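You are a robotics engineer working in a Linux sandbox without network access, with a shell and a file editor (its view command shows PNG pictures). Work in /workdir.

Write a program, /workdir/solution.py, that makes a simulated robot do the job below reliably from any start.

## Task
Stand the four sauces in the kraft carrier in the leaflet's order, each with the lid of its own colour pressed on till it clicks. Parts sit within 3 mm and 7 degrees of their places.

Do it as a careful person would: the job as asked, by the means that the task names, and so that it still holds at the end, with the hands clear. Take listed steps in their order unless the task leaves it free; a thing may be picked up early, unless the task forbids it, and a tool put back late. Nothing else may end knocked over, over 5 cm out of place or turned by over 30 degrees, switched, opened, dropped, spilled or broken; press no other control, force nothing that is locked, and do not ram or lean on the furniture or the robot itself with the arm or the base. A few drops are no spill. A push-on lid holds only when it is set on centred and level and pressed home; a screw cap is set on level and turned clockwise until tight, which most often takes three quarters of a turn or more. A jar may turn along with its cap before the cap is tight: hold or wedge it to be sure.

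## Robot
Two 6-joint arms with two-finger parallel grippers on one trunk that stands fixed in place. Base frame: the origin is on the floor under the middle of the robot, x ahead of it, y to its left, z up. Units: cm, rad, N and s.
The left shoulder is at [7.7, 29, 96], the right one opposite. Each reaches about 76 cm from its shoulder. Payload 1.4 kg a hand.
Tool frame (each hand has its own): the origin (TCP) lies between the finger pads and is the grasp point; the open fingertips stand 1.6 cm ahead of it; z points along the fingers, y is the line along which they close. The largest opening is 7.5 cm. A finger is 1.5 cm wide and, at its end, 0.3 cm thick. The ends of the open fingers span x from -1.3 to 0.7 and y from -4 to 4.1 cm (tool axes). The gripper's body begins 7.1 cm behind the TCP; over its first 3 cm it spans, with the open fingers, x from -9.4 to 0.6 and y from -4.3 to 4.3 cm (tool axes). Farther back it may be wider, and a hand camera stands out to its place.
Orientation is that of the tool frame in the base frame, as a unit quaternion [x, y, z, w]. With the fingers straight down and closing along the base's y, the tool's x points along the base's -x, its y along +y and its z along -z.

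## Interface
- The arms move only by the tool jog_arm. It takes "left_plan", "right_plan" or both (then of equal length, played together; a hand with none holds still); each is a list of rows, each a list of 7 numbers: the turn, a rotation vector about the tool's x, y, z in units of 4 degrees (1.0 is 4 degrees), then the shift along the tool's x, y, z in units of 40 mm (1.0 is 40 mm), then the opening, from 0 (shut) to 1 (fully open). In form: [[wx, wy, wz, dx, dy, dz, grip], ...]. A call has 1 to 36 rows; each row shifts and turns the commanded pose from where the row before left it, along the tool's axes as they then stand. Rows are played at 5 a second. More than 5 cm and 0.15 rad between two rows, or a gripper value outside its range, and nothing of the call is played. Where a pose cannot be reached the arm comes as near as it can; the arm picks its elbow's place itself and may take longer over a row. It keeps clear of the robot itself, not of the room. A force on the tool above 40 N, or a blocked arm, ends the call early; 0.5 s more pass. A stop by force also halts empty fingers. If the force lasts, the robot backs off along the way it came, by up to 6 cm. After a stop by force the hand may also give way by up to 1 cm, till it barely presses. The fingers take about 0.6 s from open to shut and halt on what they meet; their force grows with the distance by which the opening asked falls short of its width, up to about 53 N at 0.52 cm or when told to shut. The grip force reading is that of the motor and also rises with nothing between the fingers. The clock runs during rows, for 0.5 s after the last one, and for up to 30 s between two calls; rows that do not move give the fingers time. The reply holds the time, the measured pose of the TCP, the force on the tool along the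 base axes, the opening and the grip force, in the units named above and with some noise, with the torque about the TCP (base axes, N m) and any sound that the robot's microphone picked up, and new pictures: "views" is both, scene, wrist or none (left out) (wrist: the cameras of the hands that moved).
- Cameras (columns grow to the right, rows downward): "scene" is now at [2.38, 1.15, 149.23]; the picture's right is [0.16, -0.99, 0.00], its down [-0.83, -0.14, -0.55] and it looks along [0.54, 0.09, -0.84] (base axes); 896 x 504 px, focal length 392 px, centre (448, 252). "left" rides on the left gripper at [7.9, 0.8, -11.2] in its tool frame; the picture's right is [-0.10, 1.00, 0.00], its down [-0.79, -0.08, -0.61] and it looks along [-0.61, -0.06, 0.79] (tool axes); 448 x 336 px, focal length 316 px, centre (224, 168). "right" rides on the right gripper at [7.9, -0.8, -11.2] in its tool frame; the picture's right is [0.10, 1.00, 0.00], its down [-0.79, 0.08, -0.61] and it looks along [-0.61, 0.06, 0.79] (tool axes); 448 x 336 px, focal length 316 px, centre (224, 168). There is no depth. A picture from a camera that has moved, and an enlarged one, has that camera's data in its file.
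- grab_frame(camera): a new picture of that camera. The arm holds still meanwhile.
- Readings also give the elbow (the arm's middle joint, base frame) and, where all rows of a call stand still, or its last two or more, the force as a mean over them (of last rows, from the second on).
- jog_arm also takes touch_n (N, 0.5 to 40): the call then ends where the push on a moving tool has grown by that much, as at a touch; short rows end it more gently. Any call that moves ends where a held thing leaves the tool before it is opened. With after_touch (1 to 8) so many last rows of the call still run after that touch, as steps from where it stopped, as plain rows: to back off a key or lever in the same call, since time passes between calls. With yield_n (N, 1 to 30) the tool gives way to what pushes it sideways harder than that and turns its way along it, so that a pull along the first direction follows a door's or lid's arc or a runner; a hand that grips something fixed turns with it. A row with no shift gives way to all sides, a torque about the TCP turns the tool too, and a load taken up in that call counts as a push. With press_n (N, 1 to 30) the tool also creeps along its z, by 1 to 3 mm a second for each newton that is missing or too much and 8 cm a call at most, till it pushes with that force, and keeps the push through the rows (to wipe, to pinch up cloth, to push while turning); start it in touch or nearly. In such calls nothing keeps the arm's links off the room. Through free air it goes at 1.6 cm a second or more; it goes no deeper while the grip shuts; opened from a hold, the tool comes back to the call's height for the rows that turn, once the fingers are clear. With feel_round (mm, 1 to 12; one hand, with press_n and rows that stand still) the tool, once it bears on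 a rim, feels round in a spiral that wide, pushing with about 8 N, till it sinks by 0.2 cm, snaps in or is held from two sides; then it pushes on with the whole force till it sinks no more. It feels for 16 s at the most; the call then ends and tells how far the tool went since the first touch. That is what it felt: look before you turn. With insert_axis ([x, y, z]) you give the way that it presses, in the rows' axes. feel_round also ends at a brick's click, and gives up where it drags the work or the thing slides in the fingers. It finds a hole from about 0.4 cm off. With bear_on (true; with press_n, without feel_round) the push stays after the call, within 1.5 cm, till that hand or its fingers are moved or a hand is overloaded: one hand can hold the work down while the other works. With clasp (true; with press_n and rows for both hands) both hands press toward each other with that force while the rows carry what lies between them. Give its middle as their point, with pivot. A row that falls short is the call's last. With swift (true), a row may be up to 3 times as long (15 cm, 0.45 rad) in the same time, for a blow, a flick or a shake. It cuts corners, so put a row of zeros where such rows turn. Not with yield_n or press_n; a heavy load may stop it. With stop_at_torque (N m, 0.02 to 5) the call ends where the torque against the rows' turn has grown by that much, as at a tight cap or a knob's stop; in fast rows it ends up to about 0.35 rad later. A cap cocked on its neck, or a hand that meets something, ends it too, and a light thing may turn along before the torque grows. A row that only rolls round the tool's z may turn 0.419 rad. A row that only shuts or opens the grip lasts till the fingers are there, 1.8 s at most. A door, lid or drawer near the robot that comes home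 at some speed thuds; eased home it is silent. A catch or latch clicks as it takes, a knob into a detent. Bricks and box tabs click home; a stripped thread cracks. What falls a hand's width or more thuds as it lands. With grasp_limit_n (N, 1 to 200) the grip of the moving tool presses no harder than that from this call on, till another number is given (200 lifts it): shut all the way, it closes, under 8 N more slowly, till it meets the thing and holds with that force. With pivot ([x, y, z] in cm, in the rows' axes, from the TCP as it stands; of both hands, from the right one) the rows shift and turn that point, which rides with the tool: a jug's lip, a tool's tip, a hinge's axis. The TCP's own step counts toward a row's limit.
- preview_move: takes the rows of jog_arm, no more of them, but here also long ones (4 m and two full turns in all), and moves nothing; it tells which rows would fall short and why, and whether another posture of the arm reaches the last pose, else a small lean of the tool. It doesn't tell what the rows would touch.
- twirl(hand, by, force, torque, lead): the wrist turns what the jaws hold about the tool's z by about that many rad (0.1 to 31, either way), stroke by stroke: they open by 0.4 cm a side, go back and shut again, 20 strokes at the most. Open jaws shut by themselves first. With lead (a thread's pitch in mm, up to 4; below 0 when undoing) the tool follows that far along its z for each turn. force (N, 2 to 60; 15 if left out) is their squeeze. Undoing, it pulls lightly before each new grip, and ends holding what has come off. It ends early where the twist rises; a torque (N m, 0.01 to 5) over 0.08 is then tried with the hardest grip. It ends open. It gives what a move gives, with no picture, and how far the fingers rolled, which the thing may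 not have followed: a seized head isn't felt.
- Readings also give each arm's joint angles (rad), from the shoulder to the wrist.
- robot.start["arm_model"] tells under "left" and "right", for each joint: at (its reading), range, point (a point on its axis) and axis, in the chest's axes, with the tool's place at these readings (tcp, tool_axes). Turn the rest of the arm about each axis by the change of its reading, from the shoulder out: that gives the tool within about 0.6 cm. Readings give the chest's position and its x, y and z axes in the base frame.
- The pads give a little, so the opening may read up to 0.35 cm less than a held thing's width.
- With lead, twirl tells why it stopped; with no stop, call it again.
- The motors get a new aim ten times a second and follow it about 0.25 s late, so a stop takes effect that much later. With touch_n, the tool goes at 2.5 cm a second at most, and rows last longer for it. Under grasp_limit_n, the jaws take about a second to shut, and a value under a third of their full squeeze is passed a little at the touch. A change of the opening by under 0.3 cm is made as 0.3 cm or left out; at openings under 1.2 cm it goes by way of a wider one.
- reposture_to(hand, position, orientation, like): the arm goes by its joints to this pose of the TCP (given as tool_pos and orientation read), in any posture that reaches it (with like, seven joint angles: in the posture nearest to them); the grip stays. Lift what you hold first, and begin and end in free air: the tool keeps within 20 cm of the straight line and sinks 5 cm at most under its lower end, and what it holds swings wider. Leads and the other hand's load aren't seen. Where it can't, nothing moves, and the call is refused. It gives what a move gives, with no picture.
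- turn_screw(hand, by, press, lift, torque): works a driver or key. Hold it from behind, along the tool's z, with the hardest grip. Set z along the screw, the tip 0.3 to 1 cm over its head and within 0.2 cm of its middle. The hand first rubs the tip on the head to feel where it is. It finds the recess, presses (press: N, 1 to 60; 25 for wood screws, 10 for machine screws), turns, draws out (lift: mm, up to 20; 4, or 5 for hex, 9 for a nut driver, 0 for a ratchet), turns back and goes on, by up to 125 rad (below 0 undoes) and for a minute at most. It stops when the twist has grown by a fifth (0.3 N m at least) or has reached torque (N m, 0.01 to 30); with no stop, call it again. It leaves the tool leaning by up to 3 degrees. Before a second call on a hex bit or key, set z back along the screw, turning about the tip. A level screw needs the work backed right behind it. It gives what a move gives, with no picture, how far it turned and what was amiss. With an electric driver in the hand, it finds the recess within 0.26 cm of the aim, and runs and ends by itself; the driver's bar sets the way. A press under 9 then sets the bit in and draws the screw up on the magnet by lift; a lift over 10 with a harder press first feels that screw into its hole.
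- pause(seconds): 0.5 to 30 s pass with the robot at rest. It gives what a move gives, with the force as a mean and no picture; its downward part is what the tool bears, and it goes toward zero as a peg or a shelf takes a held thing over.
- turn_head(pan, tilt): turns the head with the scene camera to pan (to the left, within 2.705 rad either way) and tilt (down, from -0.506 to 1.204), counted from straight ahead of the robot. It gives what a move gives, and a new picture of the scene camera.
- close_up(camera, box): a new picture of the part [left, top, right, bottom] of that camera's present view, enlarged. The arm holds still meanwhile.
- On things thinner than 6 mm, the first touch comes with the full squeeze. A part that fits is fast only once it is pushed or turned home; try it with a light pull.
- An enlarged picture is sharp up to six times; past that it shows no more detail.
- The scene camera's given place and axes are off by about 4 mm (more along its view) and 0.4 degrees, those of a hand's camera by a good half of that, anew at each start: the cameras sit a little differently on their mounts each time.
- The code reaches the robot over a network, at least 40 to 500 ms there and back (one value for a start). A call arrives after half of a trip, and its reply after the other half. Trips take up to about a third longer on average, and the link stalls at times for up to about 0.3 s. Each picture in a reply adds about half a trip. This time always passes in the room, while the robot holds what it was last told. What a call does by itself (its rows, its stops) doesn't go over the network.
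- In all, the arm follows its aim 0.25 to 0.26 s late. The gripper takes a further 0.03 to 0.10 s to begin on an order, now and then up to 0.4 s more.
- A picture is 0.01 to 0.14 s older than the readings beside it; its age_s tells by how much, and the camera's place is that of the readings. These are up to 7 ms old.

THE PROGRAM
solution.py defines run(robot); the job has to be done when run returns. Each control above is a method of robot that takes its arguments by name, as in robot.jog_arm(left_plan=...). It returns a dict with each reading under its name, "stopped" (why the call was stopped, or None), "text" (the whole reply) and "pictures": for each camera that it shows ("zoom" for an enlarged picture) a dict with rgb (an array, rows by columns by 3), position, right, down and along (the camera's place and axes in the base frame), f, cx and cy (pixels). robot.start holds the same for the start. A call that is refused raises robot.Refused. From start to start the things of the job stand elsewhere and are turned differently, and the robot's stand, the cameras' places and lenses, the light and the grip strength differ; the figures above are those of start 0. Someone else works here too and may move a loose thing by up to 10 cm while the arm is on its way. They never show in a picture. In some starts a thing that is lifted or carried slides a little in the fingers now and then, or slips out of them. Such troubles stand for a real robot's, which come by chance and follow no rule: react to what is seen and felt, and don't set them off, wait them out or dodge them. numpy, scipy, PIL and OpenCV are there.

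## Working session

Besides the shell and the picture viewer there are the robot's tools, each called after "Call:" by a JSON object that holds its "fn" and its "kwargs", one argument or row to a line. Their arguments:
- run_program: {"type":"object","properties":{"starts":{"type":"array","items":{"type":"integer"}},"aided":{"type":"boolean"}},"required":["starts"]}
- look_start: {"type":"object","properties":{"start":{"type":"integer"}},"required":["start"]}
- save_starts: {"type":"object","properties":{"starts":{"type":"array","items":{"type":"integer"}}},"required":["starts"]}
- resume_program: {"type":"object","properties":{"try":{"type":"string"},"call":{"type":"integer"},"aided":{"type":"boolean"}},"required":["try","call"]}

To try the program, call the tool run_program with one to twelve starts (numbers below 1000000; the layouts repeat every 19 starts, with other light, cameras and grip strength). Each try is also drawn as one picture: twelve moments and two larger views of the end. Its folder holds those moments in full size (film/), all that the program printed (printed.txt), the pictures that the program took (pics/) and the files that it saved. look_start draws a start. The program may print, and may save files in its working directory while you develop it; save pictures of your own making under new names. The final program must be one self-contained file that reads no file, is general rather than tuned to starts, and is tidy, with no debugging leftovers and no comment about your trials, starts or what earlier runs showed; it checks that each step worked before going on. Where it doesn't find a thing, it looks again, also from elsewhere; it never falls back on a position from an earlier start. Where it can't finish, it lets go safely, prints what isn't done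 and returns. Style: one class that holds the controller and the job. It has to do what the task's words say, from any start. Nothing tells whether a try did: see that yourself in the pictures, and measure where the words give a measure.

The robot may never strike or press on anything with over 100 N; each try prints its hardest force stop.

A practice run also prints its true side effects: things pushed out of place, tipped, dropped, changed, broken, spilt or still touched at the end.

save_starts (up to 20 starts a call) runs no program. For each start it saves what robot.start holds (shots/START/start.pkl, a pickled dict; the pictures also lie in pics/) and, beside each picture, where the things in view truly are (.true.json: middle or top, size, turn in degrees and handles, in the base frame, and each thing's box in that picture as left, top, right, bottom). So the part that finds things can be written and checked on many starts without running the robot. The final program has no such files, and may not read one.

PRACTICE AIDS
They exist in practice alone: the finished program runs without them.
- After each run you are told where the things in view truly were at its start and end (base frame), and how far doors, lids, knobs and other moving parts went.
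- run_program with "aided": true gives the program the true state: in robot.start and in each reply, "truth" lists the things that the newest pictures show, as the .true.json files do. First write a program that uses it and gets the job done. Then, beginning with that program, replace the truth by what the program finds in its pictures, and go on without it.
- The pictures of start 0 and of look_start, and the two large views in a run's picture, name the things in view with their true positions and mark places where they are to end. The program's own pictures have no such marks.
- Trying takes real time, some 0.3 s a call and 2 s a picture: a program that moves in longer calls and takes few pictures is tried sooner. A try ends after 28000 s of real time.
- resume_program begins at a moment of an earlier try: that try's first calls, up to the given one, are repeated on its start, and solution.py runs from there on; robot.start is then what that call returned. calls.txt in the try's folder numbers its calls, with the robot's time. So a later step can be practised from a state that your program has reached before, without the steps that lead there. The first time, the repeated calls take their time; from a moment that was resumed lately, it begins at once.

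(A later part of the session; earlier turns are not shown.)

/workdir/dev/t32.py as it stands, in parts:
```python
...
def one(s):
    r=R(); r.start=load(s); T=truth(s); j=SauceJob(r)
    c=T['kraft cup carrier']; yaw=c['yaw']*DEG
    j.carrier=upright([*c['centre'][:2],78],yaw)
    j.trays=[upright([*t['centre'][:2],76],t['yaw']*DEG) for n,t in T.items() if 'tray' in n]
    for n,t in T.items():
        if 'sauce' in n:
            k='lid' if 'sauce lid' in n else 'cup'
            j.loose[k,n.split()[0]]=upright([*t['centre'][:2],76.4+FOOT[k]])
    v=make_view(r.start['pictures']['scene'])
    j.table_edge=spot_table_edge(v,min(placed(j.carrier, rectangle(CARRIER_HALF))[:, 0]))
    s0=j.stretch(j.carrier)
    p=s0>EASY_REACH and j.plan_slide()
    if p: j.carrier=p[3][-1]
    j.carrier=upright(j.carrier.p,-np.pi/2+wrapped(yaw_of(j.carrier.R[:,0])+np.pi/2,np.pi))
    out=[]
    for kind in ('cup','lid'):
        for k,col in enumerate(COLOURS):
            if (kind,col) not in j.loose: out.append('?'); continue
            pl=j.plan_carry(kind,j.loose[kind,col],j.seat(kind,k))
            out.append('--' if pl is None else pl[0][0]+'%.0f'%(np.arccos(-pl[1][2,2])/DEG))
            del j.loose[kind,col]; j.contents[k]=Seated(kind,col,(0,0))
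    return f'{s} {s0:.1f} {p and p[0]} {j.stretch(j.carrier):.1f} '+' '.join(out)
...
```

```bash
cd /workdir/dev && cat build.sh rep.sh e6.py dev_tail.py; sed -i 's/pl=j.plan_carry(kind,j.loose\[kind,col\],j.seat(kind,k))/pl=j.plan_carry(kind,j.loose[kind,col],j.seat(kind,k),HARDEST_PRESS if kind=="lid" else 0)/' t33.py && ./build.sh e6.py && time python3 t33.py
```

```text
#!/bin/bash
cd /workdir/dev; cat p1_head.py p2_vision.py p3_survey.py p4_arm.py p5_job.py > core.py
if [ -n "$1" ]; then cat core.py dev_tail.py $1 > ../solution.py; else cp core.py ../solution.py; fi
python3 -m py_compile ../solution.py
#!/bin/bash
cd /workdir/runs; for d in $1_start*; do echo "== $d  snaps $(grep -c "'snap'" $d/printed.txt) $(grep -o 't=[0-9]*' $d/printed.txt | tail -1)"; grep -E "SLIP|Trouble|!!|Error|press False|SLID |LEFT \[\(|PLAN none|not done" $d/printed.txt | grep -v -e "{'heard': 'snap'}" -e 'None {.stops so far' | head -${3:-25} | cut -c1-${2:-170}; grep TRUE $d/printed.txt | tail -1 | sed 's/ | /\n/g' | grep -vE "z(78.0|79.4) t[01]$" ; done
VERBOSE = True
def run(robot):
    j = Dev(robot)
    try: j.work()
    except Exception: traceback.print_exc(file=sys.stdout)
    print('LEFT', j.steps_left())
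    j.save()
    print((' ' * 99 + '\n') * 40)


# ---------------------------------------------------------------- dev harness
import pickle, traceback, sys, time
np.set_printoptions(precision=2, suppress=True, linewidth=170)
STD = {'stopped', 'text', 'truth', 'pictures', 'time', 'chest position', 'chest axes', 'head pan, tilt', 'taken'}
VERBOSE = False
CASES = []; JOB = None
_round, _carrier, _locate, _seated = round_outline, carrier_outline, locate, seated_thing
def round_outline(kind, colour, offset=(0, 0, 0), count=72):
    o = _round(kind, colour, offset, count); o.spec = ('round', kind, colour); return o
def carrier_outline(contents):
    o = _carrier(contents); o.spec = ('carrier', {k: tuple(t) for k, t in contents.items()}); return o
def overlay(view, outline, fit, text):
    im = np.clip(view.rgb * 190, 0, 255).astype(np.uint8)
    im[cv2.morphologyEx(view.free, cv2.MORPH_GRADIENT, np.ones((2, 2))) > 0] = (60, 60, 255)
    P = traced(view, outline, fit.pose)[0]
    for u in project(view, P[in_sight(view, P)]): cv2.circle(im, tuple(np.round(u).astype(int).tolist()), 1, (0, 255, 255), -1)
    cv2.putText(im, text, (4, 16), 0, 0.55, (255, 0, 255), 2)
    return im
def locate(view, outline, expected, span, doubt, yaws=(0,)):
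    fit = _locate(view, outline, expected, span, doubt, yaws)
    who = sys._getframe(1).f_code.co_name
    k = len(CASES)
    CASES.append(dict(who=who, pic=JOB.pic, origin=view.origin, axes=view.axes, free=np.packbits(view.free), spec=outline.spec,
                      expected=tuple(expected), span=span, doubt=doubt, yaws=yaws, fit=(tuple(fit.pose), fit.share, fit.seen), T=dict(JOB.T)))
    if who == '<genexpr>': who = CASES[-1]['who'] = 'slid'
    if who not in ('loose_thing', 'slid'):
        print(f' [{k}] {who} c{JOB.n} share {fit.share:.2f} seen {fit.seen:.2f} dp', fit.pose.p - expected.p, 'dw', turn_vector(fit.pose.R @ expected.R.T) / DEG)
    return fit
_refine = refine
def refine(view, outline, pose, expected, doubt, reaches=(0.4, 0.25, 0.15, 0.1)):
    fit = _refine(view, outline, pose, expected, doubt, reaches)
    who = sys._getframe(1).f_code.co_name
    if who in ('sight_held', 'sight_carrier'):
        k = len(CASES)
        CASES.append(dict(who=who, pic=JOB.pic, origin=view.origin, axes=view.axes, free=np.packbits(view.free), spec=outline.spec,
                          expected=tuple(expected), span=0, doubt=doubt, yaws=(0,), fit=(tuple(fit.pose), fit.share, fit.seen), T=dict(JOB.T)))
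        print(f' [{k}] ~{who} c{JOB.n} share {fit.share:.2f} seen {fit.seen:.2f} dp', fit.pose.p - expected.p, 'dw', turn_vector(fit.pose.R @ expected.R.T) / DEG)
    return fit
SHORT = lambda n: n.split()[0] + ('_lid' if 'sauce lid' in n else '_cup' if 'portion' in n else '')
class Dev(SauceJob):
    def __init__(self, robot):
        global JOB
        JOB = self; self.log = []; self.T = {t['name']: t for t in robot.start.get('truth') or []}; self.n = 0; self.pic = None; self.pics = []
        super().__init__(robot)
    def call(self, control, **a):
        r = super().call(control, **a); self.n += 1
        for t in r.get('truth') or []: self.T[t['name']] = t
        ex = {k: v for k, v in r.items() if k not in STD and not k.startswith(('left_', 'right_')) and 'joints allow' not in k and 'times; it' not in k and 'stops so far' not in k}
        if ex or r.get('stopped'): print('  !!', self.n, control, r.get('stopped'), ex)
        for p in r.get('pictures', {}).values():
            self.pic = len(self.pics); self.pics.append({**p, 'rgb': cv2.imencode('.png', p['rgb'])[1], 'call': self.n, 'control': control, 'args': a, 'T': dict(self.T)})
        self.log.append((control, a, {k: v for k, v in r.items() if k not in ('pictures', 'truth')}))
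        return r
    def drive(self, hand, path, learn=True):
        super().drive(hand, path, learn)
        if VERBOSE: print(f'   drive {self.n}', 'dq', np.round(1000 * (self.links[hand] - path[-1])).astype(int), 'dp', self.tool(hand).p - forward(self.chain[hand], path[-1])[0].p)
    def nudge(self, hand, point, goal, tol):
        n = self.n; m0 = placed(self.tool(hand), point) - goal
        super().nudge(hand, point, goal, tol)
        print('   nudge', self.n - n, m0, '->', placed(self.tool(hand), point) - goal)
    def line_up(self, hand, seat, first=False):
        v = super().line_up(hand, seat, first); o = self.held_off(hand, seat)
        print('   off', o.p, 'lean %.1f' % (lean_of(o.R) / DEG), 'F', self.state[hand + '_ft_force']); return v
    def sight_held(self, hand, view):
        a = self.held[hand].grasp; v = super().sight_held(hand, view); b = self.held[hand].grasp
        if sys._getframe(1).f_code.co_name != 'fetch' and np.linalg.norm(a.p - b.p) > 0.15: print('   SLID', b.p - a.p, turn_vector(b.R @ a.R.T) / DEG)
        return v
    def press(self, hand):
        n = len(self.log); ok = super().press(hand)
        print('   press', ok, [tuple(round(f) for f in r[hand + '_ft_force']) for _, _, r in self.log[n:]]); return ok
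    def grip(self, hand, opening, force=None):
        super().grip(hand, opening, force); print('   grip', hand, opening, force, '->', self.width(hand), self.state[hand + '_gripper_force'])
    def plan_carry(self, kind, source, target, push=0):
        r = super().plan_carry(kind, source, target, push)
        if r is None: print('PLAN none', source.p, target.p); return None
        h, a, b = r
        off = [round(wrapped(yaw_of(-R[:, 0]) - yaw_of(p.p - self.chain[h].points[0])) / DEG) for R, p in ((a, source), (b, target))]
        print('PLAN', kind, h, 'lean %.0f' % (np.arccos(-a[2, 2]) / DEG), off, source.p, target.p); return h, a, b
    def plan_slide(self):
        t = time.time(); r = super().plan_slide()
        print('SLIDE %.1fs' % (time.time() - t), self.stretch(self.carrier), r and (r[0], r[1].p, r[2], r[3][-1].p, round(yaw_of(r[3][-1].R[:, 0]) / DEG), self.stretch(r[3][-1])))
        return r
    def survey(self):
        try: super().survey()
        finally:
            if self.carrier: print('SURVEY c%d t=%.0f' % (self.n, self.state['time']), self.carrier.p, round(yaw_of(self.carrier.R[:, 0]) / DEG), ' '.join(f'{k}:{t.colour[0]}{t.kind[0]}({t.shift[0]:.2f},{t.shift[1]:.2f})' for k, t in self.contents.items()), sorted(c[0] + k[0] for k, c in self.loose), *[('ASKEW', t, self.loose[t].p, round(lean_of(self.loose[t].R) / DEG)) for t in self.askew])
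            self.true()
    def true(self):
        c = self.T.get('kraft cup carrier')
        if not c: return
        C = upright(c['centre'], c['yaw'] * DEG); out = []
        for n, t in self.T.items():
            if 'sauce' in n:
                q = (np.array(t['centre']) - C.p) @ C.R
                if abs(q[1]) < 4 and abs(q[0]) < 13: out.append(f"{SHORT(n)} {q[0] - POCKETS[np.abs(POCKETS - q[0]).argmin()]:.2f},{q[1]:.2f},z{t['centre'][2]} t{t['tilt']}")
                elif t['tilt'] > 3: out.append(f"{SHORT(n)} TILT {t['tilt']} {t['centre']}")
        print('   TRUE carrier', c['centre'], c['yaw'], c['tilt'], ' | '.join(out))
    def save(self): pickle.dump(dict(log=self.log, pics=self.pics, cases=CASES), open('log.pkl', 'wb'))
0 65.0 left 51.7 ? l10(2.0,2.0) l10(2.0,1.9) l15(2.0,1.3) r25(2.0,1.8) r10(2.0,1.8) r20(2.0,1.6) r10(2.0,2.0) 0.4s
1 60.0 right 52.1 l15(2.0,2.0) l10(2.0,2.0) l10(2.0,1.6) l10(2.0,1.7) r20(1.9,2.0) r10(1.9,2.0) r10(2.0,2.0) r10(2.0,2.0) 1.7s
2 58.2 left 52.8 l10(2.0,2.0) l10(2.0,2.0) l10(2.0,2.0) l20(2.0,2.0) r10(1.9,1.4) r10(2.0,1.5) r15(2.0,2.0) r20(2.0,1.6) 1.2s
3 59.2 right 53.2 l20(1.8,2.0) r10(2.0,2.0) l15(2.0,1.4) l15(2.0,2.0) r15(1.9,2.0) r10(1.9,2.0) r10(2.0,2.0) r10(2.0,2.0) 1.1s
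4 60.5 left 52.7 l15(2.0,2.0) l10(2.0,2.0) l10(2.0,1.7) l10(2.0,1.7) r20(2.0,2.0) r10(2.0,2.0) ? r10(2.0,2.0) 1.1s
5 70.1 left 52.1 l10(2.0,2.0) l10(2.0,2.0) l10(2.0,2.0) l20(2.0,2.0) r10(1.9,1.5) r10(2.0,2.0) r10(2.0,1.6) r10(2.0,1.9) 1.0s
6 63.3 right 52.8 l20(2.0,2.0) l20(2.0,1.7) l20(2.0,1.3) l20(2.0,1.5) r20(1.9,2.0) r10(1.9,2.0) r10(2.0,2.0) r10(2.0,2.0) 1.1s
7 67.9 right 52.2 l20(2.0,2.0) l20(2.0,1.5) l20(2.0,1.3) l20(2.0,1.7) r20(1.8,2.0) r10(2.0,2.0) r10(2.0,2.0) r10(2.0,2.0) 0.9s
8 55.9 left 52.9 l20(1.4,2.0) l10(2.0,1.3) l10(2.0,1.8) l10(2.0,1.4) r20(2.0,2.0) r10(2.0,2.0) r10(2.0,1.8) r10(2.0,1.5) 1.3s
9 57.0 right 52.3 l15(2.0,2.0) r15(2.0,2.0) l20(2.0,1.5) l20(2.0,1.9) r10(1.9,2.0) r10(1.9,2.0) r10(2.0,2.0) r10(2.0,2.0) 1.2s
10 67.8 right 51.6 l15(2.0,2.0) l15(2.0,2.0) l15(2.0,1.5) l20(2.0,1.9) r15(2.0,2.0) r10(1.9,2.0) r10(2.0,2.0) r10(2.0,2.0) 1.0s
11 55.5 left 52.3 l10(2.0,2.0) l10(2.0,1.7) l10(2.0,1.2) l10(2.0,1.3) r20(1.9,2.0) r10(1.9,2.0) r10(2.0,2.0) r10(2.0,2.0) 1.0s
12 64.5 right 52.6 ? l10(2.0,2.0) l10(2.0,2.0) l20(2.0,2.0) r10(1.9,1.7) r10(1.9,1.2) r10(2.0,1.7) r10(2.0,1.5) 0.5s
13 67.8 left 52.4 l15(2.0,2.0) l10(2.0,1.9) l10(2.0,1.4) l20(2.0,1.6) r20(2.0,1.8) r10(1.9,1.7) r20(2.0,1.4) r10(2.0,1.8) 0.7s
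14 57.6 left 52.2 l10(1.3,2.0) l10(2.0,1.5) l10(2.0,1.8) l10(2.0,1.4) r20(1.9,2.0) r10(1.9,2.0) r10(2.0,2.0) r10(2.0,2.0) 1.0s
15 56.7 right 52.5 l20(2.0,2.0) r10(2.0,2.0) l20(2.0,1.4) l15(2.0,1.4) r15(1.9,2.0) r10(2.0,2.0) r10(2.0,2.0) r10(2.0,2.0) 0.8s
16 62.0 left 52.6 l10(2.0,2.0) l10(2.0,2.0) l10(2.0,1.4) l20(2.0,1.6) r15(2.0,1.5) r10(2.0,1.4) r10(2.0,1.9) r10(2.0,1.4) 0.7s
17 68.5 right 53.6 l15(2.0,2.0) r20(2.0,2.0) l20(2.0,1.7) l25(2.0,2.0) r15(1.8,2.0) r10(2.0,2.0) r20(2.0,2.0) r10(2.0,2.0) 0.5s
18 60.6 left 52.2 l10(2.0,2.0) l10(2.0,2.0) l10(2.0,2.0) l15(2.0,2.0) r10(2.0,1.3) r10(1.9,1.7) r15(2.0,1.3) r20(2.0,1.9) 0.5s
real	0m25.011s
user	0m43.087s
sys	0m0.765s
```

Call:
{"fn": "run_program", "kwargs": {
  "starts": [101,108,104,110,34,35,36,37],
  "aided": true
}}

```text
start 101: the program ran to its end; ended at 456 s after 253 calls; force stops 0; side effects: none; picture: runs/023_start101/film.png
truly, at the start (base frame, cm): kraft cup carrier middle [46.6, -6.6, 77.0], turned 161.0 degrees; red chilli sauce portion middle [48.8, 14.0, 78.1], turned -90.0 degrees; yellow mustard sauce portion middle [40.8, 14.0, 78.1], turned -90.0 degrees; green herb sauce portion middle [51.3, 23.9, 78.1], turned 102.0 degrees; black soy sauce portion middle [40.8, 22.0, 78.1], turned -90.0 degrees; red sauce lid middle [55.3, -31.9, 76.9], turned -99.0 degrees; yellow sauce lid middle [46.2, -38.6, 76.9], turned -99.0 degrees; green sauce lid middle [54.1, -39.8, 76.9], turned -99.0 degrees; black sauce lid middle [47.4, -30.7, 76.9], turned -99.0 degrees; scalloped lunch box right front flap middle [32.2, -68.7, 89.9], turned to 82.6 degrees (shut 0.0, open 90.0); scalloped lunch box front wall middle [41.3, -65.2, 91.3], turned to 71.9 degrees (shut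 0.0, open 90.0); scalloped lunch box right wall middle [31.5, -72.9, 84.5], turned to 69.4 degrees (shut 0.0, open 90.0); scalloped lunch box left front flap middle [50.6, -67.9, 90.0], turned to 82.5 degrees (shut 0.0, open 90.0); white cup tray middle [44.8, 18.0, 76.4], turned -90.0 degrees; grey lid tray middle [50.7, -35.3, 76.4], turned -99.0 degrees; scalloped lunch box left wall middle [51.8, -72.1, 84.5], turned to 69.0 degrees (shut 0.0, open 90.0)
truly, at the end (base frame, cm): kraft cup carrier middle [39.7, -6.1, 77.0], turned -141.0 degrees; red chilli sauce portion middle [46.8, -0.3, 78.0], turned -105.0 degrees; yellow mustard sauce portion middle [42.0, -4.2, 78.0], turned -65.0 degrees; green herb sauce portion middle [37.4, -8.1, 78.0], turned 13.0 degrees; black soy sauce portion middle [32.4, -12.0, 78.0], turned 178.0 degrees; red sauce lid middle [46.8, -0.3, 79.4], turned -59.0 degrees; yellow sauce lid middle [42.0, -4.2, 79.4], turned -46.0 degrees; green sauce lid middle [37.4, -8.1, 79.4], turned -50.0 degrees; black sauce lid middle [32.4, -12.0, 79.4], turned -64.0 degrees; scalloped lunch box right front flap middle [32.2, -68.7, 89.9], turned to 82.6 degrees (shut 0.0, open 90.0); scalloped lunch box front wall middle [41.3, -65.2, 91.3], turned to 71.9 degrees (shut 0.0, open 90.0); scalloped lunch box right wall middle [31.5, -72.9, 84.5], turned to 69.4 degrees (shut 0.0, open 90.0); grey lid tray middle [51.2, -34.2, 76.4], turned -99.0 degrees; scalloped lunch box middle [41.5, -70.3, 82.0], turned -178.0 degrees; scalloped lunch box left front flap middle [50.6, -67.9, 90.0], turned to 82.5 degrees (shut 0.0, open 90.0); white cup tray middle [44.8, 18.0, 76.4], turned -90.0 degrees
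truly, parts that move: scalloped lunch box right front flap turns from 0 (shut) to 90 (open) degrees: 82.6 at the start, 82.6 to 82.6 on the way, 82.6 at the end; scalloped lunch box front wall turns from 0 (shut) to 90 (open) degrees: 71.9 at the start, 71.9 to 71.9 on the way, 71.9 at the end; scalloped lunch box right wall turns from 0 (shut) to 90 (open) degrees: 69.4 at the start, 69.4 to 69.4 on the way, 69.4 at the end; scalloped lunch box left front flap turns from 0 (shut) to 90 (open) degrees: 82.5 at the start, 82.5 to 82.5 on the way, 82.5 at the end; scalloped lunch box left wall turns from 0 (shut) to 90 (open) degrees: 69 at the start, 69 to 69 on the way, 69 at the end; box blank right back flap turns from 0 (shut) to 90 (open) degrees: 0 at the start, 0 to 0 on the way, 0 at the end

start 108: the program ran to its end; ended at 429 s after 267 calls; force stops 0; side effects: none; picture: runs/023_start108/film.png
truly, at the start (base frame, cm): kraft cup carrier middle [55.7, -0.8, 77.0], turned 148.0 degrees; red chilli sauce portion middle [54.5, 18.1, 78.1], turned 25.0 degrees; yellow mustard sauce portion middle [43.9, 17.5, 78.1], turned -80.0 degrees; green herb sauce portion middle [50.5, 26.7, 78.1], turned -80.0 degrees; black soy sauce portion middle [42.6, 25.3, 78.1], turned -80.0 degrees; red sauce lid middle [58.5, -27.5, 76.9], turned -81.0 degrees; yellow sauce lid middle [51.8, -36.6, 76.9], turned -81.0 degrees; green sauce lid middle [59.7, -35.4, 76.9], turned -81.0 degrees; black sauce lid middle [50.6, -28.7, 76.9], turned -81.0 degrees; scalloped lunch box right front flap middle [37.2, -63.7, 89.9], turned to 82.6 degrees (shut 0.0, open 90.0); scalloped lunch box front wall middle [46.3, -60.2, 91.3], turned to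 71.9 degrees (shut 0.0, open 90.0); scalloped lunch box right wall middle [36.5, -67.9, 84.5], turned to 69.4 degrees (shut 0.0, open 90.0); scalloped lunch box left front flap middle [55.6, -63.0, 90.0], turned to 82.5 degrees (shut 0.0, open 90.0); white cup tray middle [47.2, 22.1, 76.4], turned -80.0 degrees; scalloped lunch box left wall middle [56.8, -67.1, 84.5], turned to 69.0 degrees (shut 0.0, open 90.0); grey lid tray middle [55.1, -32.0, 76.4], turned -81.0 degrees
truly, at the end (base frame, cm): kraft cup carrier middle [39.7, 2.8, 77.0], turned 148.0 degrees; green herb sauce portion middle [42.3, 1.1, 78.0], turned -109.0 degrees; black soy sauce portion middle [47.6, -2.1, 78.0], turned -108.0 degrees; red sauce lid middle [31.8, 7.8, 79.4], turned 18.0 degrees; yellow sauce lid middle [37.1, 4.4, 79.4], turned -71.0 degrees; green sauce lid middle [42.3, 1.1, 79.4], turned -66.0 degrees; black sauce lid middle [47.6, -2.1, 79.4], turned -79.0 degrees; scalloped lunch box right front flap middle [37.2, -63.7, 89.9], turned to 82.6 degrees (shut 0.0, open 90.0); scalloped lunch box front wall middle [46.3, -60.2, 91.3], turned to 71.9 degrees (shut 0.0, open 90.0); scalloped lunch box right wall middle [36.5, -67.9, 84.5], turned to 69.4 degrees (shut 0.0, open 90.0); scalloped lunch box middle [46.5, -65.3, 82.0], turned -178.0 degrees; scalloped lunch box left front flap middle [55.6, -63.0, 90.0], turned to 82.5 degrees (shut 0.0, open 90.0); white cup tray middle [47.2, 22.1, 76.4], turned -80.0 degrees; grey lid tray middle [55.7, -30.8, 76.4], turned -83.0 degrees; scalloped lunch box left wall middle [56.8, -67.1, 84.5], turned to 69.0 degrees (shut 0.0, open 90.0)
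truly, parts that move: scalloped lunch box right front flap turns from 0 (shut) to 90 (open) degrees: 82.6 at the start, 82.6 to 82.6 on the way, 82.6 at the end; scalloped lunch box front wall turns from 0 (shut) to 90 (open) degrees: 71.9 at the start, 71.9 to 71.9 on the way, 71.9 at the end; scalloped lunch box right wall turns from 0 (shut) to 90 (open) degrees: 69.4 at the start, 69.4 to 69.4 on the way, 69.4 at the end; scalloped lunch box left front flap turns from 0 (shut) to 90 (open) degrees: 82.5 at the start, 82.5 to 82.5 on the way, 82.5 at the end; scalloped lunch box left wall turns from 0 (shut) to 90 (open) degrees: 69 at the start, 69 to 69 on the way, 69 at the end; box blank right back flap turns from 0 (shut) to 90 (open) degrees: 0 at the start, 0 to 0 on the way, 0 at the end; order box left back flap turns from 0 (shut) to 90 (open) degrees: 89.6 at the start, 89.6 to 89.6 on the way, 89.6 at the end

start 104: the program ran to its end; ended at 517 s after 251 calls; force stops 0; side effects: none; picture: runs/023_start104/film.png
truly, at the start (base frame, cm): kraft cup carrier middle [35.9, -9.0, 77.0], turned -17.0 degrees; red chilli sauce portion middle [37.3, 13.1, 78.1], turned -99.0 degrees; yellow mustard sauce portion middle [29.4, 14.4, 78.1], turned -99.0 degrees; green herb sauce portion middle [38.6, 21.0, 78.1], turned -99.0 degrees; black soy sauce portion middle [30.7, 22.3, 78.1], turned -99.0 degrees; red sauce lid middle [44.0, -32.6, 76.9], turned -93.0 degrees; yellow sauce lid middle [35.7, -40.2, 76.9], turned -93.0 degrees; green sauce lid middle [43.7, -40.6, 76.9], turned -93.0 degrees; black sauce lid middle [36.0, -32.2, 76.9], turned -93.0 degrees; grey lid tray middle [39.9, -36.4, 76.4], turned -93.0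 degrees; white cup tray middle [34.0, 17.7, 76.4], turned -99.0 degrees; scalloped lunch box front wall middle [31.3, -65.2, 91.3], turned to 71.9 degrees (shut 0.0, open 90.0)
truly, at the end (base frame, cm): kraft cup carrier middle [38.9, -6.8, 77.0], turned 43.0 degrees; red chilli sauce portion middle [45.8, -0.5, 78.0], turned -102.0 degrees; yellow mustard sauce portion middle [41.2, -4.7, 78.0], turned -130.0 degrees; green herb sauce portion middle [36.6, -8.9, 78.0], turned -175.0 degrees; black soy sauce portion middle [32.1, -13.1, 78.0], turned -178.0 degrees; red sauce lid middle [45.8, -0.5, 79.4], turned -54.0 degrees; yellow sauce lid middle [41.2, -4.7, 79.4], turned -41.0 degrees; green sauce lid middle [36.6, -8.9, 79.4], turned -43.0 degrees; black sauce lid middle [32.1, -13.1, 79.4], turned -59.0 degrees; scalloped lunch box front wall middle [31.3, -65.2, 91.3], turned to 71.9 degrees (shut 0.0, open 90.0); scalloped lunch box right front flap middle [22.2, -68.7, 89.9], turned to 82.6 degrees (shut 0.0, open 90.0); grey lid tray middle [40.1, -36.5, 76.4], turned -93.0 degrees; scalloped lunch box right wall middle [21.5, -72.9, 84.5], turned to 69.4 degrees (shut 0.0, open 90.0); white cup tray middle [34.0, 17.7, 76.4], turned -99.0 degrees; rubber stamp middle [55.5, -59.5, 79.9], turned -82.0 degrees
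truly, parts that move: scalloped lunch box front wall turns from 0 (shut) to 90 (open) degrees: 71.9 at the start, 71.9 to 71.9 on the way, 71.9 at the end; scalloped lunch box right front flap turns from 0 (shut) to 90 (open) degrees: 82.6 at the start, 82.6 to 82.6 on the way, 82.6 at the end; scalloped lunch box right wall turns from 0 (shut) to 90 (open) degrees: 69.4 at the start, 69.4 to 69.4 on the way, 69.4 at the end; sixth folded box blank right back flap turns from 0 (shut) to 90 (open) degrees: -0.3 at the start, -0.3 to -0.3 on the way, -0.3 at the end; seventh folded box blank right back flap turns from 0 (shut) to 90 (open) degrees: -0.1 at the start, -0.1 to -0.1 on the way, -0.1 at the end; box blank right back flap turns from 0 (shut) to 90 (open) degrees: 0 at the start, 0 to 0 on the way, 0 at the end; scalloped lunch box left back flap turns from 0 (shut) to 90 (open) degrees: 77.5 at the start, 77.5 to 77.5 on the way, 77.5 at the end; order box back wall turns from 0 (shut) to 90 (open) degrees: 90.7 at the start, 90.7 to 90.7 on the way, 90.7 at the end

start 110: the program ran to its end; ended at 465 s after 264 calls; force stops 0; side effects: none; picture: runs/023_start110/film.png
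truly, at the start (base frame, cm): kraft cup carrier middle [40.9, -7.0, 77.0], turned -172.0 degrees; red chilli sauce portion middle [39.2, 12.3, 78.1], turned -87.0 degrees; yellow mustard sauce portion middle [31.2, 11.8, 78.1], turned -87.0 degrees; green herb sauce portion middle [41.5, 21.9, 78.1], turned -170.0 degrees; black soy sauce portion middle [30.7, 19.8, 78.1], turned -87.0 degrees; red sauce lid middle [44.5, -31.1, 76.9], turned -70.0 degrees; yellow sauce lid middle [39.7, -41.3, 76.9], turned -70.0 degrees; green sauce lid middle [47.2, -38.6, 76.9], turned -70.0 degrees; black sauce lid middle [37.0, -33.8, 76.9], turned -70.0 degrees; grey lid tray middle [42.1, -36.2, 76.4], turned -70.0 degrees; white cup tray middle [35.0, 16.0, 76.4], turned -87.0 degrees
truly, at the end (base frame, cm): kraft cup carrier middle [40.7, -4.9, 77.0], turned -143.0 degrees; red chilli sauce portion middle [48.0, 0.7, 78.0], turned -95.0 degrees; yellow mustard sauce portion middle [43.2, -3.1, 78.0], turned -110.0 degrees; green herb sauce portion middle [38.2, -6.8, 78.0], turned 95.0 degrees; black soy sauce portion middle [33.2, -10.4, 78.0], turned -158.0 degrees; red sauce lid middle [48.0, 0.7, 79.4], turned -33.0 degrees; yellow sauce lid middle [43.2, -3.1, 79.4], turned -17.0 degrees; green sauce lid middle [38.2, -6.8, 79.4], turned -25.0 degrees; black sauce lid middle [33.2, -10.4, 79.4], turned -31.0 degrees; scalloped lunch box front wall middle [31.3, -65.2, 91.3], turned to 71.9 degrees (shut 0.0, open 90.0); grey lid tray middle [42.5, -35.6, 76.4], turned -72.0 degrees; white cup tray middle [35.0, 16.0, 76.4], turned -87.0 degrees; rubber stamp middle [55.5, -59.5, 79.9], turned -82.0 degrees
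truly, parts that move: scalloped lunch box right wall turns from 0 (shut) to 90 (open) degrees: 69.4 at the start, 69.4 to 69.4 on the way, 69.4 at the end; scalloped lunch box front wall turns from 0 (shut) to 90 (open) degrees: 71.9 at the start, 71.9 to 71.9 on the way, 71.9 at the end; box blank right back flap turns from 0 (shut) to 90 (open) degrees: 0 at the start, 0 to 0 on the way, 0 at the end; fourth folded box blank left back flap turns from 0 (shut) to 90 (open) degrees: 0.5 at the start, 0.5 to 0.5 on the way, 0.5 at the end; sixth folded box blank right skirt turns from 0 (shut) to 90 (open) degrees: 0.2 at the start, 0.2 to 0.2 on the way, 0.2 at the end; box blank right skirt turns from 0 (shut) to 90 (open) degrees: 148.2 at the start, 148.2 to 148.2 on the way, 148.2 at the end; order box back wall turns from 0 (shut) to 90 (open) degrees: 90.7 at the start, 90.7 to 90.7 on the way, 90.7 at the end

start 34: the program ran to its end; ended at 416 s after 249 calls; force stops 0; side effects: none; picture: runs/023_start34/film.png
truly, at the start (base frame, cm): kraft cup carrier middle [40.9, -7.0, 77.0], turned -172.0 degrees; red chilli sauce portion middle [39.2, 12.3, 78.1], turned -87.0 degrees; yellow mustard sauce portion middle [31.2, 11.8, 78.1], turned -87.0 degrees; green herb sauce portion middle [41.5, 21.9, 78.1], turned -170.0 degrees; black soy sauce portion middle [30.7, 19.8, 78.1], turned -87.0 degrees; red sauce lid middle [44.5, -31.1, 76.9], turned -70.0 degrees; yellow sauce lid middle [39.7, -41.3, 76.9], turned -70.0 degrees; green sauce lid middle [47.2, -38.6, 76.9], turned -70.0 degrees; black sauce lid middle [37.0, -33.8, 76.9], turned -70.0 degrees; scalloped lunch box front wall middle [31.3, -65.2, 91.3],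 turned to 71.9 degrees (shut 0.0, open 90.0); scalloped lunch box right front flap middle [22.2, -68.7, 89.9], turned to 82.6 degrees (shut 0.0, open 90.0); scalloped lunch box right wall middle [21.5, -72.9, 84.5], turned to 69.4 degrees (shut 0.0, open 90.0); white cup tray middle [35.0, 16.0, 76.4], turned -87.0 degrees; scalloped lunch box left wall middle [41.8, -72.1, 84.5], turned to 69.0 degrees (shut 0.0, open 90.0); grey lid tray middle [42.1, -36.2, 76.4], turned -70.0 degrees; rubber stamp middle [55.5, -59.5, 79.9], turned -82.0 degrees
truly, at the end (base frame, cm): kraft cup carrier middle [40.9, -5.0, 77.0], turned -143.0 degrees; red chilli sauce portion middle [48.4, 0.5, 78.0], turned -90.0 degrees; yellow mustard sauce portion middle [43.5, -3.2, 78.0], turned -109.0 degrees; green herb sauce portion middle [38.5, -6.9, 78.0], turned 103.0 degrees; black soy sauce portion middle [33.5, -10.6, 78.0], turned -161.0 degrees; red sauce lid middle [48.4, 0.5, 79.4], turned -42.0 degrees; yellow sauce lid middle [43.5, -3.2, 79.4], turned -15.0 degrees; green sauce lid middle [38.5, -6.9, 79.4], turned -23.0 degrees; black sauce lid middle [33.5, -10.6, 79.4], turned -31.0 degrees; scalloped lunch box front wall middle [31.3, -65.2, 91.3], turned to 71.9 degrees (shut 0.0, open 90.0); grey lid tray middle [42.2, -35.9, 76.4], turned -71.0 degrees; white cup tray middle [35.0, 16.0, 76.4], turned -87.0 degrees; rubber stamp middle [55.5, -59.5, 79.9], turned -82.0 degrees
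truly, parts that move: scalloped lunch box front wall turns from 0 (shut) to 90 (open) degrees: 71.9 at the start, 71.9 to 71.9 on the way, 71.9 at the end; scalloped lunch box right front flap turns from 0 (shut) to 90 (open) degrees: 82.6 at the start, 82.6 to 82.6 on the way, 82.6 at the end; scalloped lunch box right wall turns from 0 (shut) to 90 (open) degrees: 69.4 at the start, 69.4 to 69.4 on the way, 69.4 at the end; scalloped lunch box left wall turns from 0 (shut) to 90 (open) degrees: 69 at the start, 69 to 69 on the way, 69 at the end; box blank right back flap turns from 0 (shut) to 90 (open) degrees: 0 at the start, 0 to 0 on the way, 0 at the end; box blank right skirt turns from 0 (shut) to 90 (open) degrees: 148.2 at the start, 148.2 to 148.2 on the way, 148.2 at the end; order box back wall turns from 0 (shut) to 90 (open) degrees: 90.7 at the start, 90.7 to 90.7 on the way, 90.7 at the end

start 35: the program ran to its end; ended at 433 s after 252 calls; force stops 0; side effects: none; picture: runs/023_start35/film.png
truly, at the start (base frame, cm): kraft cup carrier middle [51.2, -2.5, 77.0], turned -86.0 degrees; red chilli sauce portion middle [41.9, 19.1, 78.1], turned -90.0 degrees; yellow mustard sauce portion middle [33.9, 19.1, 78.1], turned -90.0 degrees; green herb sauce portion middle [43.2, 28.8, 78.1], turned 84.0 degrees; black soy sauce portion middle [33.9, 27.1, 78.1], turned -90.0 degrees; red sauce lid middle [49.4, -25.3, 76.9], turned -74.0 degrees; yellow sauce lid middle [43.9, -35.2, 76.9], turned -74.0 degrees; green sauce lid middle [51.6, -33.0, 76.9], turned -74.0 degrees; black sauce lid middle [41.7, -27.5, 76.9], turned -74.0 degrees; scalloped lunch box right front flap middle [27.2, -63.7, 89.9], turned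 to 82.6 degrees (shut 0.0, open 90.0); scalloped lunch box front wall middle [36.3, -60.2, 91.3], turned to 71.9 degrees (shut 0.0, open 90.0); scalloped lunch box right wall middle [26.5, -67.9, 84.5], turned to 69.4 degrees (shut 0.0, open 90.0); white cup tray middle [37.9, 23.1, 76.4], turned -90.0 degrees; scalloped lunch box left wall middle [46.8, -67.1, 84.5], turned to 69.0 degrees (shut 0.0, open 90.0); grey lid tray middle [46.7, -30.3, 76.4], turned -74.0 degrees; scalloped lunch box back wall middle [36.9, -75.4, 77.0], turned to 57.3 degrees (shut 0.0, open 90.0)
truly, at the end (base frame, cm): kraft cup carrier middle [39.2, -0.8, 77.0], turned -86.0 degrees; red chilli sauce portion middle [38.6, 8.5, 78.0], turned -112.0 degrees; green herb sauce portion middle [39.4, -3.9, 78.0], turned 39.0 degrees; black soy sauce portion middle [39.9, -10.1, 78.0], turned -135.0 degrees; red sauce lid middle [38.6, 8.5, 79.4], turned -28.0 degrees; yellow sauce lid middle [38.9, 2.3, 79.4], turned -6.0 degrees; green sauce lid middle [39.4, -3.9, 79.4], turned -2.0 degrees; black sauce lid middle [39.9, -10.1, 79.4], turned -20.0 degrees; scalloped lunch box front wall middle [36.3, -60.2, 91.3], turned to 71.9 degrees (shut 0.0, open 90.0); scalloped lunch box right front flap middle [27.2, -63.7, 89.9], turned to 82.6 degrees (shut 0.0, open 90.0); scalloped lunch box right wall middle [26.5, -67.9, 84.5], turned to 69.4 degrees (shut 0.0, open 90.0); scalloped lunch box middle [36.5, -65.3, 82.0], turned -178.0 degrees; white cup tray middle [37.9, 23.1, 76.4], turned -90.0 degrees; grey lid tray middle [46.8, -29.6, 76.4], turned -76.0 degrees; scalloped lunch box left wall middle [46.8, -67.1, 84.5], turned to 69.0 degrees (shut 0.0, open 90.0); rubber stamp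 middle [60.5, -54.5, 79.9], turned -82.0 degrees
truly, parts that move: scalloped lunch box right front flap turns from 0 (shut) to 90 (open) degrees: 82.6 at the start, 82.6 to 82.6 on the way, 82.6 at the end; scalloped lunch box front wall turns from 0 (shut) to 90 (open) degrees: 71.9 at the start, 71.9 to 71.9 on the way, 71.9 at the end; scalloped lunch box right wall turns from 0 (shut) to 90 (open) degrees: 69.4 at the start, 69.4 to 69.4 on the way, 69.4 at the end; scalloped lunch box left wall turns from 0 (shut) to 90 (open) degrees: 69 at the start, 69 to 69 on the way, 69 at the end; scalloped lunch box back wall turns from 0 (shut) to 90 (open) degrees: 57.3 at the start, 57.3 to 57.3 on the way, 57.3 at the end; box blank right back flap turns from 0 (shut) to 90 (open) degrees: 0 at the start, 0 to 0 on the way, 0 at the end; scalloped lunch box left front flap turns from 0 (shut) to 90 (open) degrees: 82.5 at the start, 82.5 to 82.5 on the way, 82.5 at the end

start 36: the program ran to its end; ended at 443 s after 265 calls; force stops 0; side effects: none; picture: runs/023_start36/film.png
truly, at the start (base frame, cm): kraft cup carrier middle [52.3, -7.2, 77.0], turned 153.0 degrees; red chilli sauce portion middle [47.7, 8.1, 78.1], turned -156.0 degrees; yellow mustard sauce portion middle [40.5, 9.9, 78.1], turned -93.0 degrees; green herb sauce portion middle [49.0, 17.4, 78.1], turned -93.0 degrees; black soy sauce portion middle [41.0, 17.9, 78.1], turned -93.0 degrees; red sauce lid middle [55.5, -37.7, 76.9], turned -84.0 degrees; yellow sauce lid middle [48.4, -46.5, 76.9], turned -84.0 degrees; green sauce lid middle [56.3, -45.6, 76.9], turned -84.0 degrees; black sauce lid middle [47.5, -38.5, 76.9], turned -84.0 degrees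; scalloped lunch box right front flap middle [32.2, -73.7, 89.9], turned to 82.6 degrees (shut 0.0, open 90.0); scalloped lunch box front wall middle [41.3, -70.2, 91.3], turned to 71.9 degrees (shut 0.0, open 90.0); white cup tray middle [44.7, 13.7, 76.4], turned -93.0 degrees; scalloped lunch box left front flap middle [50.6, -72.9, 90.0], turned to 82.5 degrees (shut 0.0, open 90.0); grey lid tray middle [51.9, -42.1, 76.4], turned -84.0 degrees; scalloped lunch box left wall middle [51.8, -77.1, 84.5], turned to 69.0 degrees (shut 0.0, open 90.0)
truly, at the end (base frame, cm): kraft cup carrier middle [41.6, -7.4, 77.0], turned -149.0 degrees; red chilli sauce portion middle [49.6, -2.5, 78.0], turned -164.0 degrees; yellow mustard sauce portion middle [44.2, -5.7, 78.0], turned -115.0 degrees; green herb sauce portion middle [39.0, -9.0, 78.0], turned -83.0 degrees; black soy sauce portion middle [33.6, -12.2, 78.0], turned -92.0 degrees; red sauce lid middle [49.6, -2.5, 79.4], turned -46.0 degrees; yellow sauce lid middle [44.2, -5.7, 79.4], turned -34.0 degrees; green sauce lid middle [39.0, -9.0, 79.4], turned -38.0 degrees; black sauce lid middle [33.6, -12.2, 79.4], turned -45.0 degrees; scalloped lunch box right front flap middle [32.2, -73.7, 89.9], turned to 82.6 degrees (shut 0.0, open 90.0); scalloped lunch box front wall middle [41.3, -70.2, 91.3], turned to 71.9 degrees (shut 0.0, open 90.0); grey lid tray middle [52.4, -41.4, 76.4], turned -86.0 degrees; scalloped lunch box right wall middle [31.4, -77.9, 84.5], turned to 69.4 degrees (shut 0.0, open 90.0); white cup tray middle [44.7, 13.7, 76.4], turned -94.0 degrees; sixth folded box blank right back flap middle [55.4, 66.1, 77.2], turned to -0.3 degrees (shut 0.0, open 90.0)
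truly, parts that move: scalloped lunch box right front flap turns from 0 (shut) to 90 (open) degrees: 82.6 at the start, 82.6 to 82.6 on the way, 82.6 at the end; scalloped lunch box front wall turns from 0 (shut) to 90 (open) degrees: 71.9 at the start, 71.9 to 71.9 on the way, 71.9 at the end; scalloped lunch box left front flap turns from 0 (shut) to 90 (open) degrees: 82.5 at the start, 82.5 to 82.5 on the way, 82.5 at the end; scalloped lunch box left wall turns from 0 (shut) to 90 (open) degrees: 69 at the start, 69 to 69 on the way, 69 at the end; scalloped lunch box right wall turns from 0 (shut) to 90 (open) degrees: 69.4 at the start, 69.4 to 69.4 on the way, 69.4 at the end; sixth folded box blank right back flap turns from 0 (shut) to 90 (open) degrees: -0.3 at the start, -0.3 to -0.3 on the way, -0.3 at the end; box blank right back flap turns from 0 (shut) to 90 (open) degrees: 0 at the start, 0 to 0 on the way, 0 at the end

start 37: the program ran to its end; ended at 442 s after 254 calls; force stops 0; side effects: none; picture: runs/023_start37/film.png
truly, at the start (base frame, cm): kraft cup carrier middle [47.4, 3.0, 77.0], turned -179.0 degrees; red chilli sauce portion middle [41.5, 22.1, 78.1], turned -83.0 degrees; yellow mustard sauce portion middle [34.9, 22.5, 78.1], turned -82.0 degrees; green herb sauce portion middle [41.8, 31.5, 78.1], turned -82.0 degrees; black soy sauce portion middle [33.8, 30.4, 78.1], turned -82.0 degrees; red sauce lid middle [48.4, -22.3, 76.9], turned -82.0 degrees; yellow sauce lid middle [41.6, -31.3, 76.9], turned -82.0 degrees; green sauce lid middle [49.5, -30.2, 76.9], turned -82.0 degrees; black sauce lid middle [40.5, -23.4, 76.9], turned -82.0 degrees; scalloped lunch box front wall middle [36.3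, -55.2, 91.3], turned to 71.9 degrees (shut 0.0, open 90.0); scalloped lunch box right front flap middle [27.2, -58.7, 89.9], turned to 82.6 degrees (shut 0.0, open 90.0); scalloped lunch box right wall middle [26.5, -62.9, 84.5], turned to 69.4 degrees (shut 0.0, open 90.0); white cup tray middle [38.3, 27.0, 76.4], turned -82.0 degrees; scalloped lunch box left wall middle [46.8, -62.1, 84.5], turned to 69.0 degrees (shut 0.0, open 90.0); scalloped lunch box back wall middle [36.9, -70.4, 77.0], turned to 57.3 degrees (shut 0.0, open 90.0); grey lid tray middle [45.0, -26.8, 76.4], turned -82.0 degrees
truly, at the end (base frame, cm): kraft cup carrier middle [40.4, 4.1, 77.0], turned 152.0 degrees; green herb sauce portion middle [43.1, 2.6, 78.0], turned -125.0 degrees; black soy sauce portion middle [48.6, -0.4, 78.0], turned -126.0 degrees; red sauce lid middle [32.1, 8.6, 79.4], turned -83.0 degrees; yellow sauce lid middle [37.7, 5.5, 79.4], turned -75.0 degrees; green sauce lid middle [43.1, 2.6, 79.4], turned -71.0 degrees; black sauce lid middle [48.6, -0.4, 79.4], turned -90.0 degrees; scalloped lunch box right front flap middle [27.2, -58.7, 89.9], turned to 82.6 degrees (shut 0.0, open 90.0); scalloped lunch box front wall middle [36.3, -55.2, 91.3], turned to 71.9 degrees (shut 0.0, open 90.0); scalloped lunch box right wall middle [26.5, -62.9, 84.5], turned to 69.4 degrees (shut 0.0, open 90.0); scalloped lunch box left front flap middle [45.6, -57.9, 90.0], turned to 82.5 degrees (shut 0.0, open 90.0); white cup tray middle [38.3, 27.0, 76.4], turned -82.0 degrees; scalloped lunch box left wall middle [46.8, -62.1, 84.5], turned to 69.0 degrees (shut 0.0, open 90.0); grey lid tray middle [45.2, -26.5, 76.4], turned -83.0 degrees; scalloped lunch box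 left back flap middle [46.2, -69.1, 79.4], turned to 77.5 degrees (shut 0.0, open 90.0); rubber stamp middle [60.5, -49.5, 79.9], turned -82.0 degrees
truly, parts that move: scalloped lunch box front wall turns from 0 (shut) to 90 (open) degrees: 71.9 at the start, 71.9 to 71.9 on the way, 71.9 at the end; scalloped lunch box right front flap turns from 0 (shut) to 90 (open) degrees: 82.6 at the start, 82.6 to 82.6 on the way, 82.6 at the end; scalloped lunch box right wall turns from 0 (shut) to 90 (open) degrees: 69.4 at the start, 69.4 to 69.4 on the way, 69.4 at the end; scalloped lunch box left wall turns from 0 (shut) to 90 (open) degrees: 69 at the start, 69 to 69 on the way, 69 at the end; scalloped lunch box back wall turns from 0 (shut) to 90 (open) degrees: 57.3 at the start, 57.3 to 57.3 on the way, 57.3 at the end; scalloped lunch box left front flap turns from 0 (shut) to 90 (open) degrees: 82.5 at the start, 82.5 to 82.5 on the way, 82.5 at the end; scalloped lunch box left back flap turns from 0 (shut) to 90 (open) degrees: 77.5 at the start, 77.5 to 77.5 on the way, 77.5 at the end
```

```bash
cd /workdir/dev && ./rep.sh 023
```

```text
== 023_start101  snaps 4 t=455
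== 023_start104  snaps 4 t=516
== 023_start108  snaps 4 t=429
Trouble: the yellow lid is not where it was
== 023_start110  snaps 4 t=464
Trouble: the red cup is not where it was
   SLID [0.1  0.01 0.14] [ 3.72 -0.16 -0.97]
== 023_start34  snaps 4 t=416
   SLID [-0.23 -0.03  0.14] [ 0.69 -7.5  -0.2 ]
== 023_start35  snaps 4 t=432
== 023_start36  snaps 4 t=442
   SLID [-0.13  0.03  0.08] [ 0.55  3.51 -0.17]
   SLID [-0.07 -0.02  0.42] [-4.27 -1.26  2.4 ]
== 023_start37  snaps 4 t=441
```

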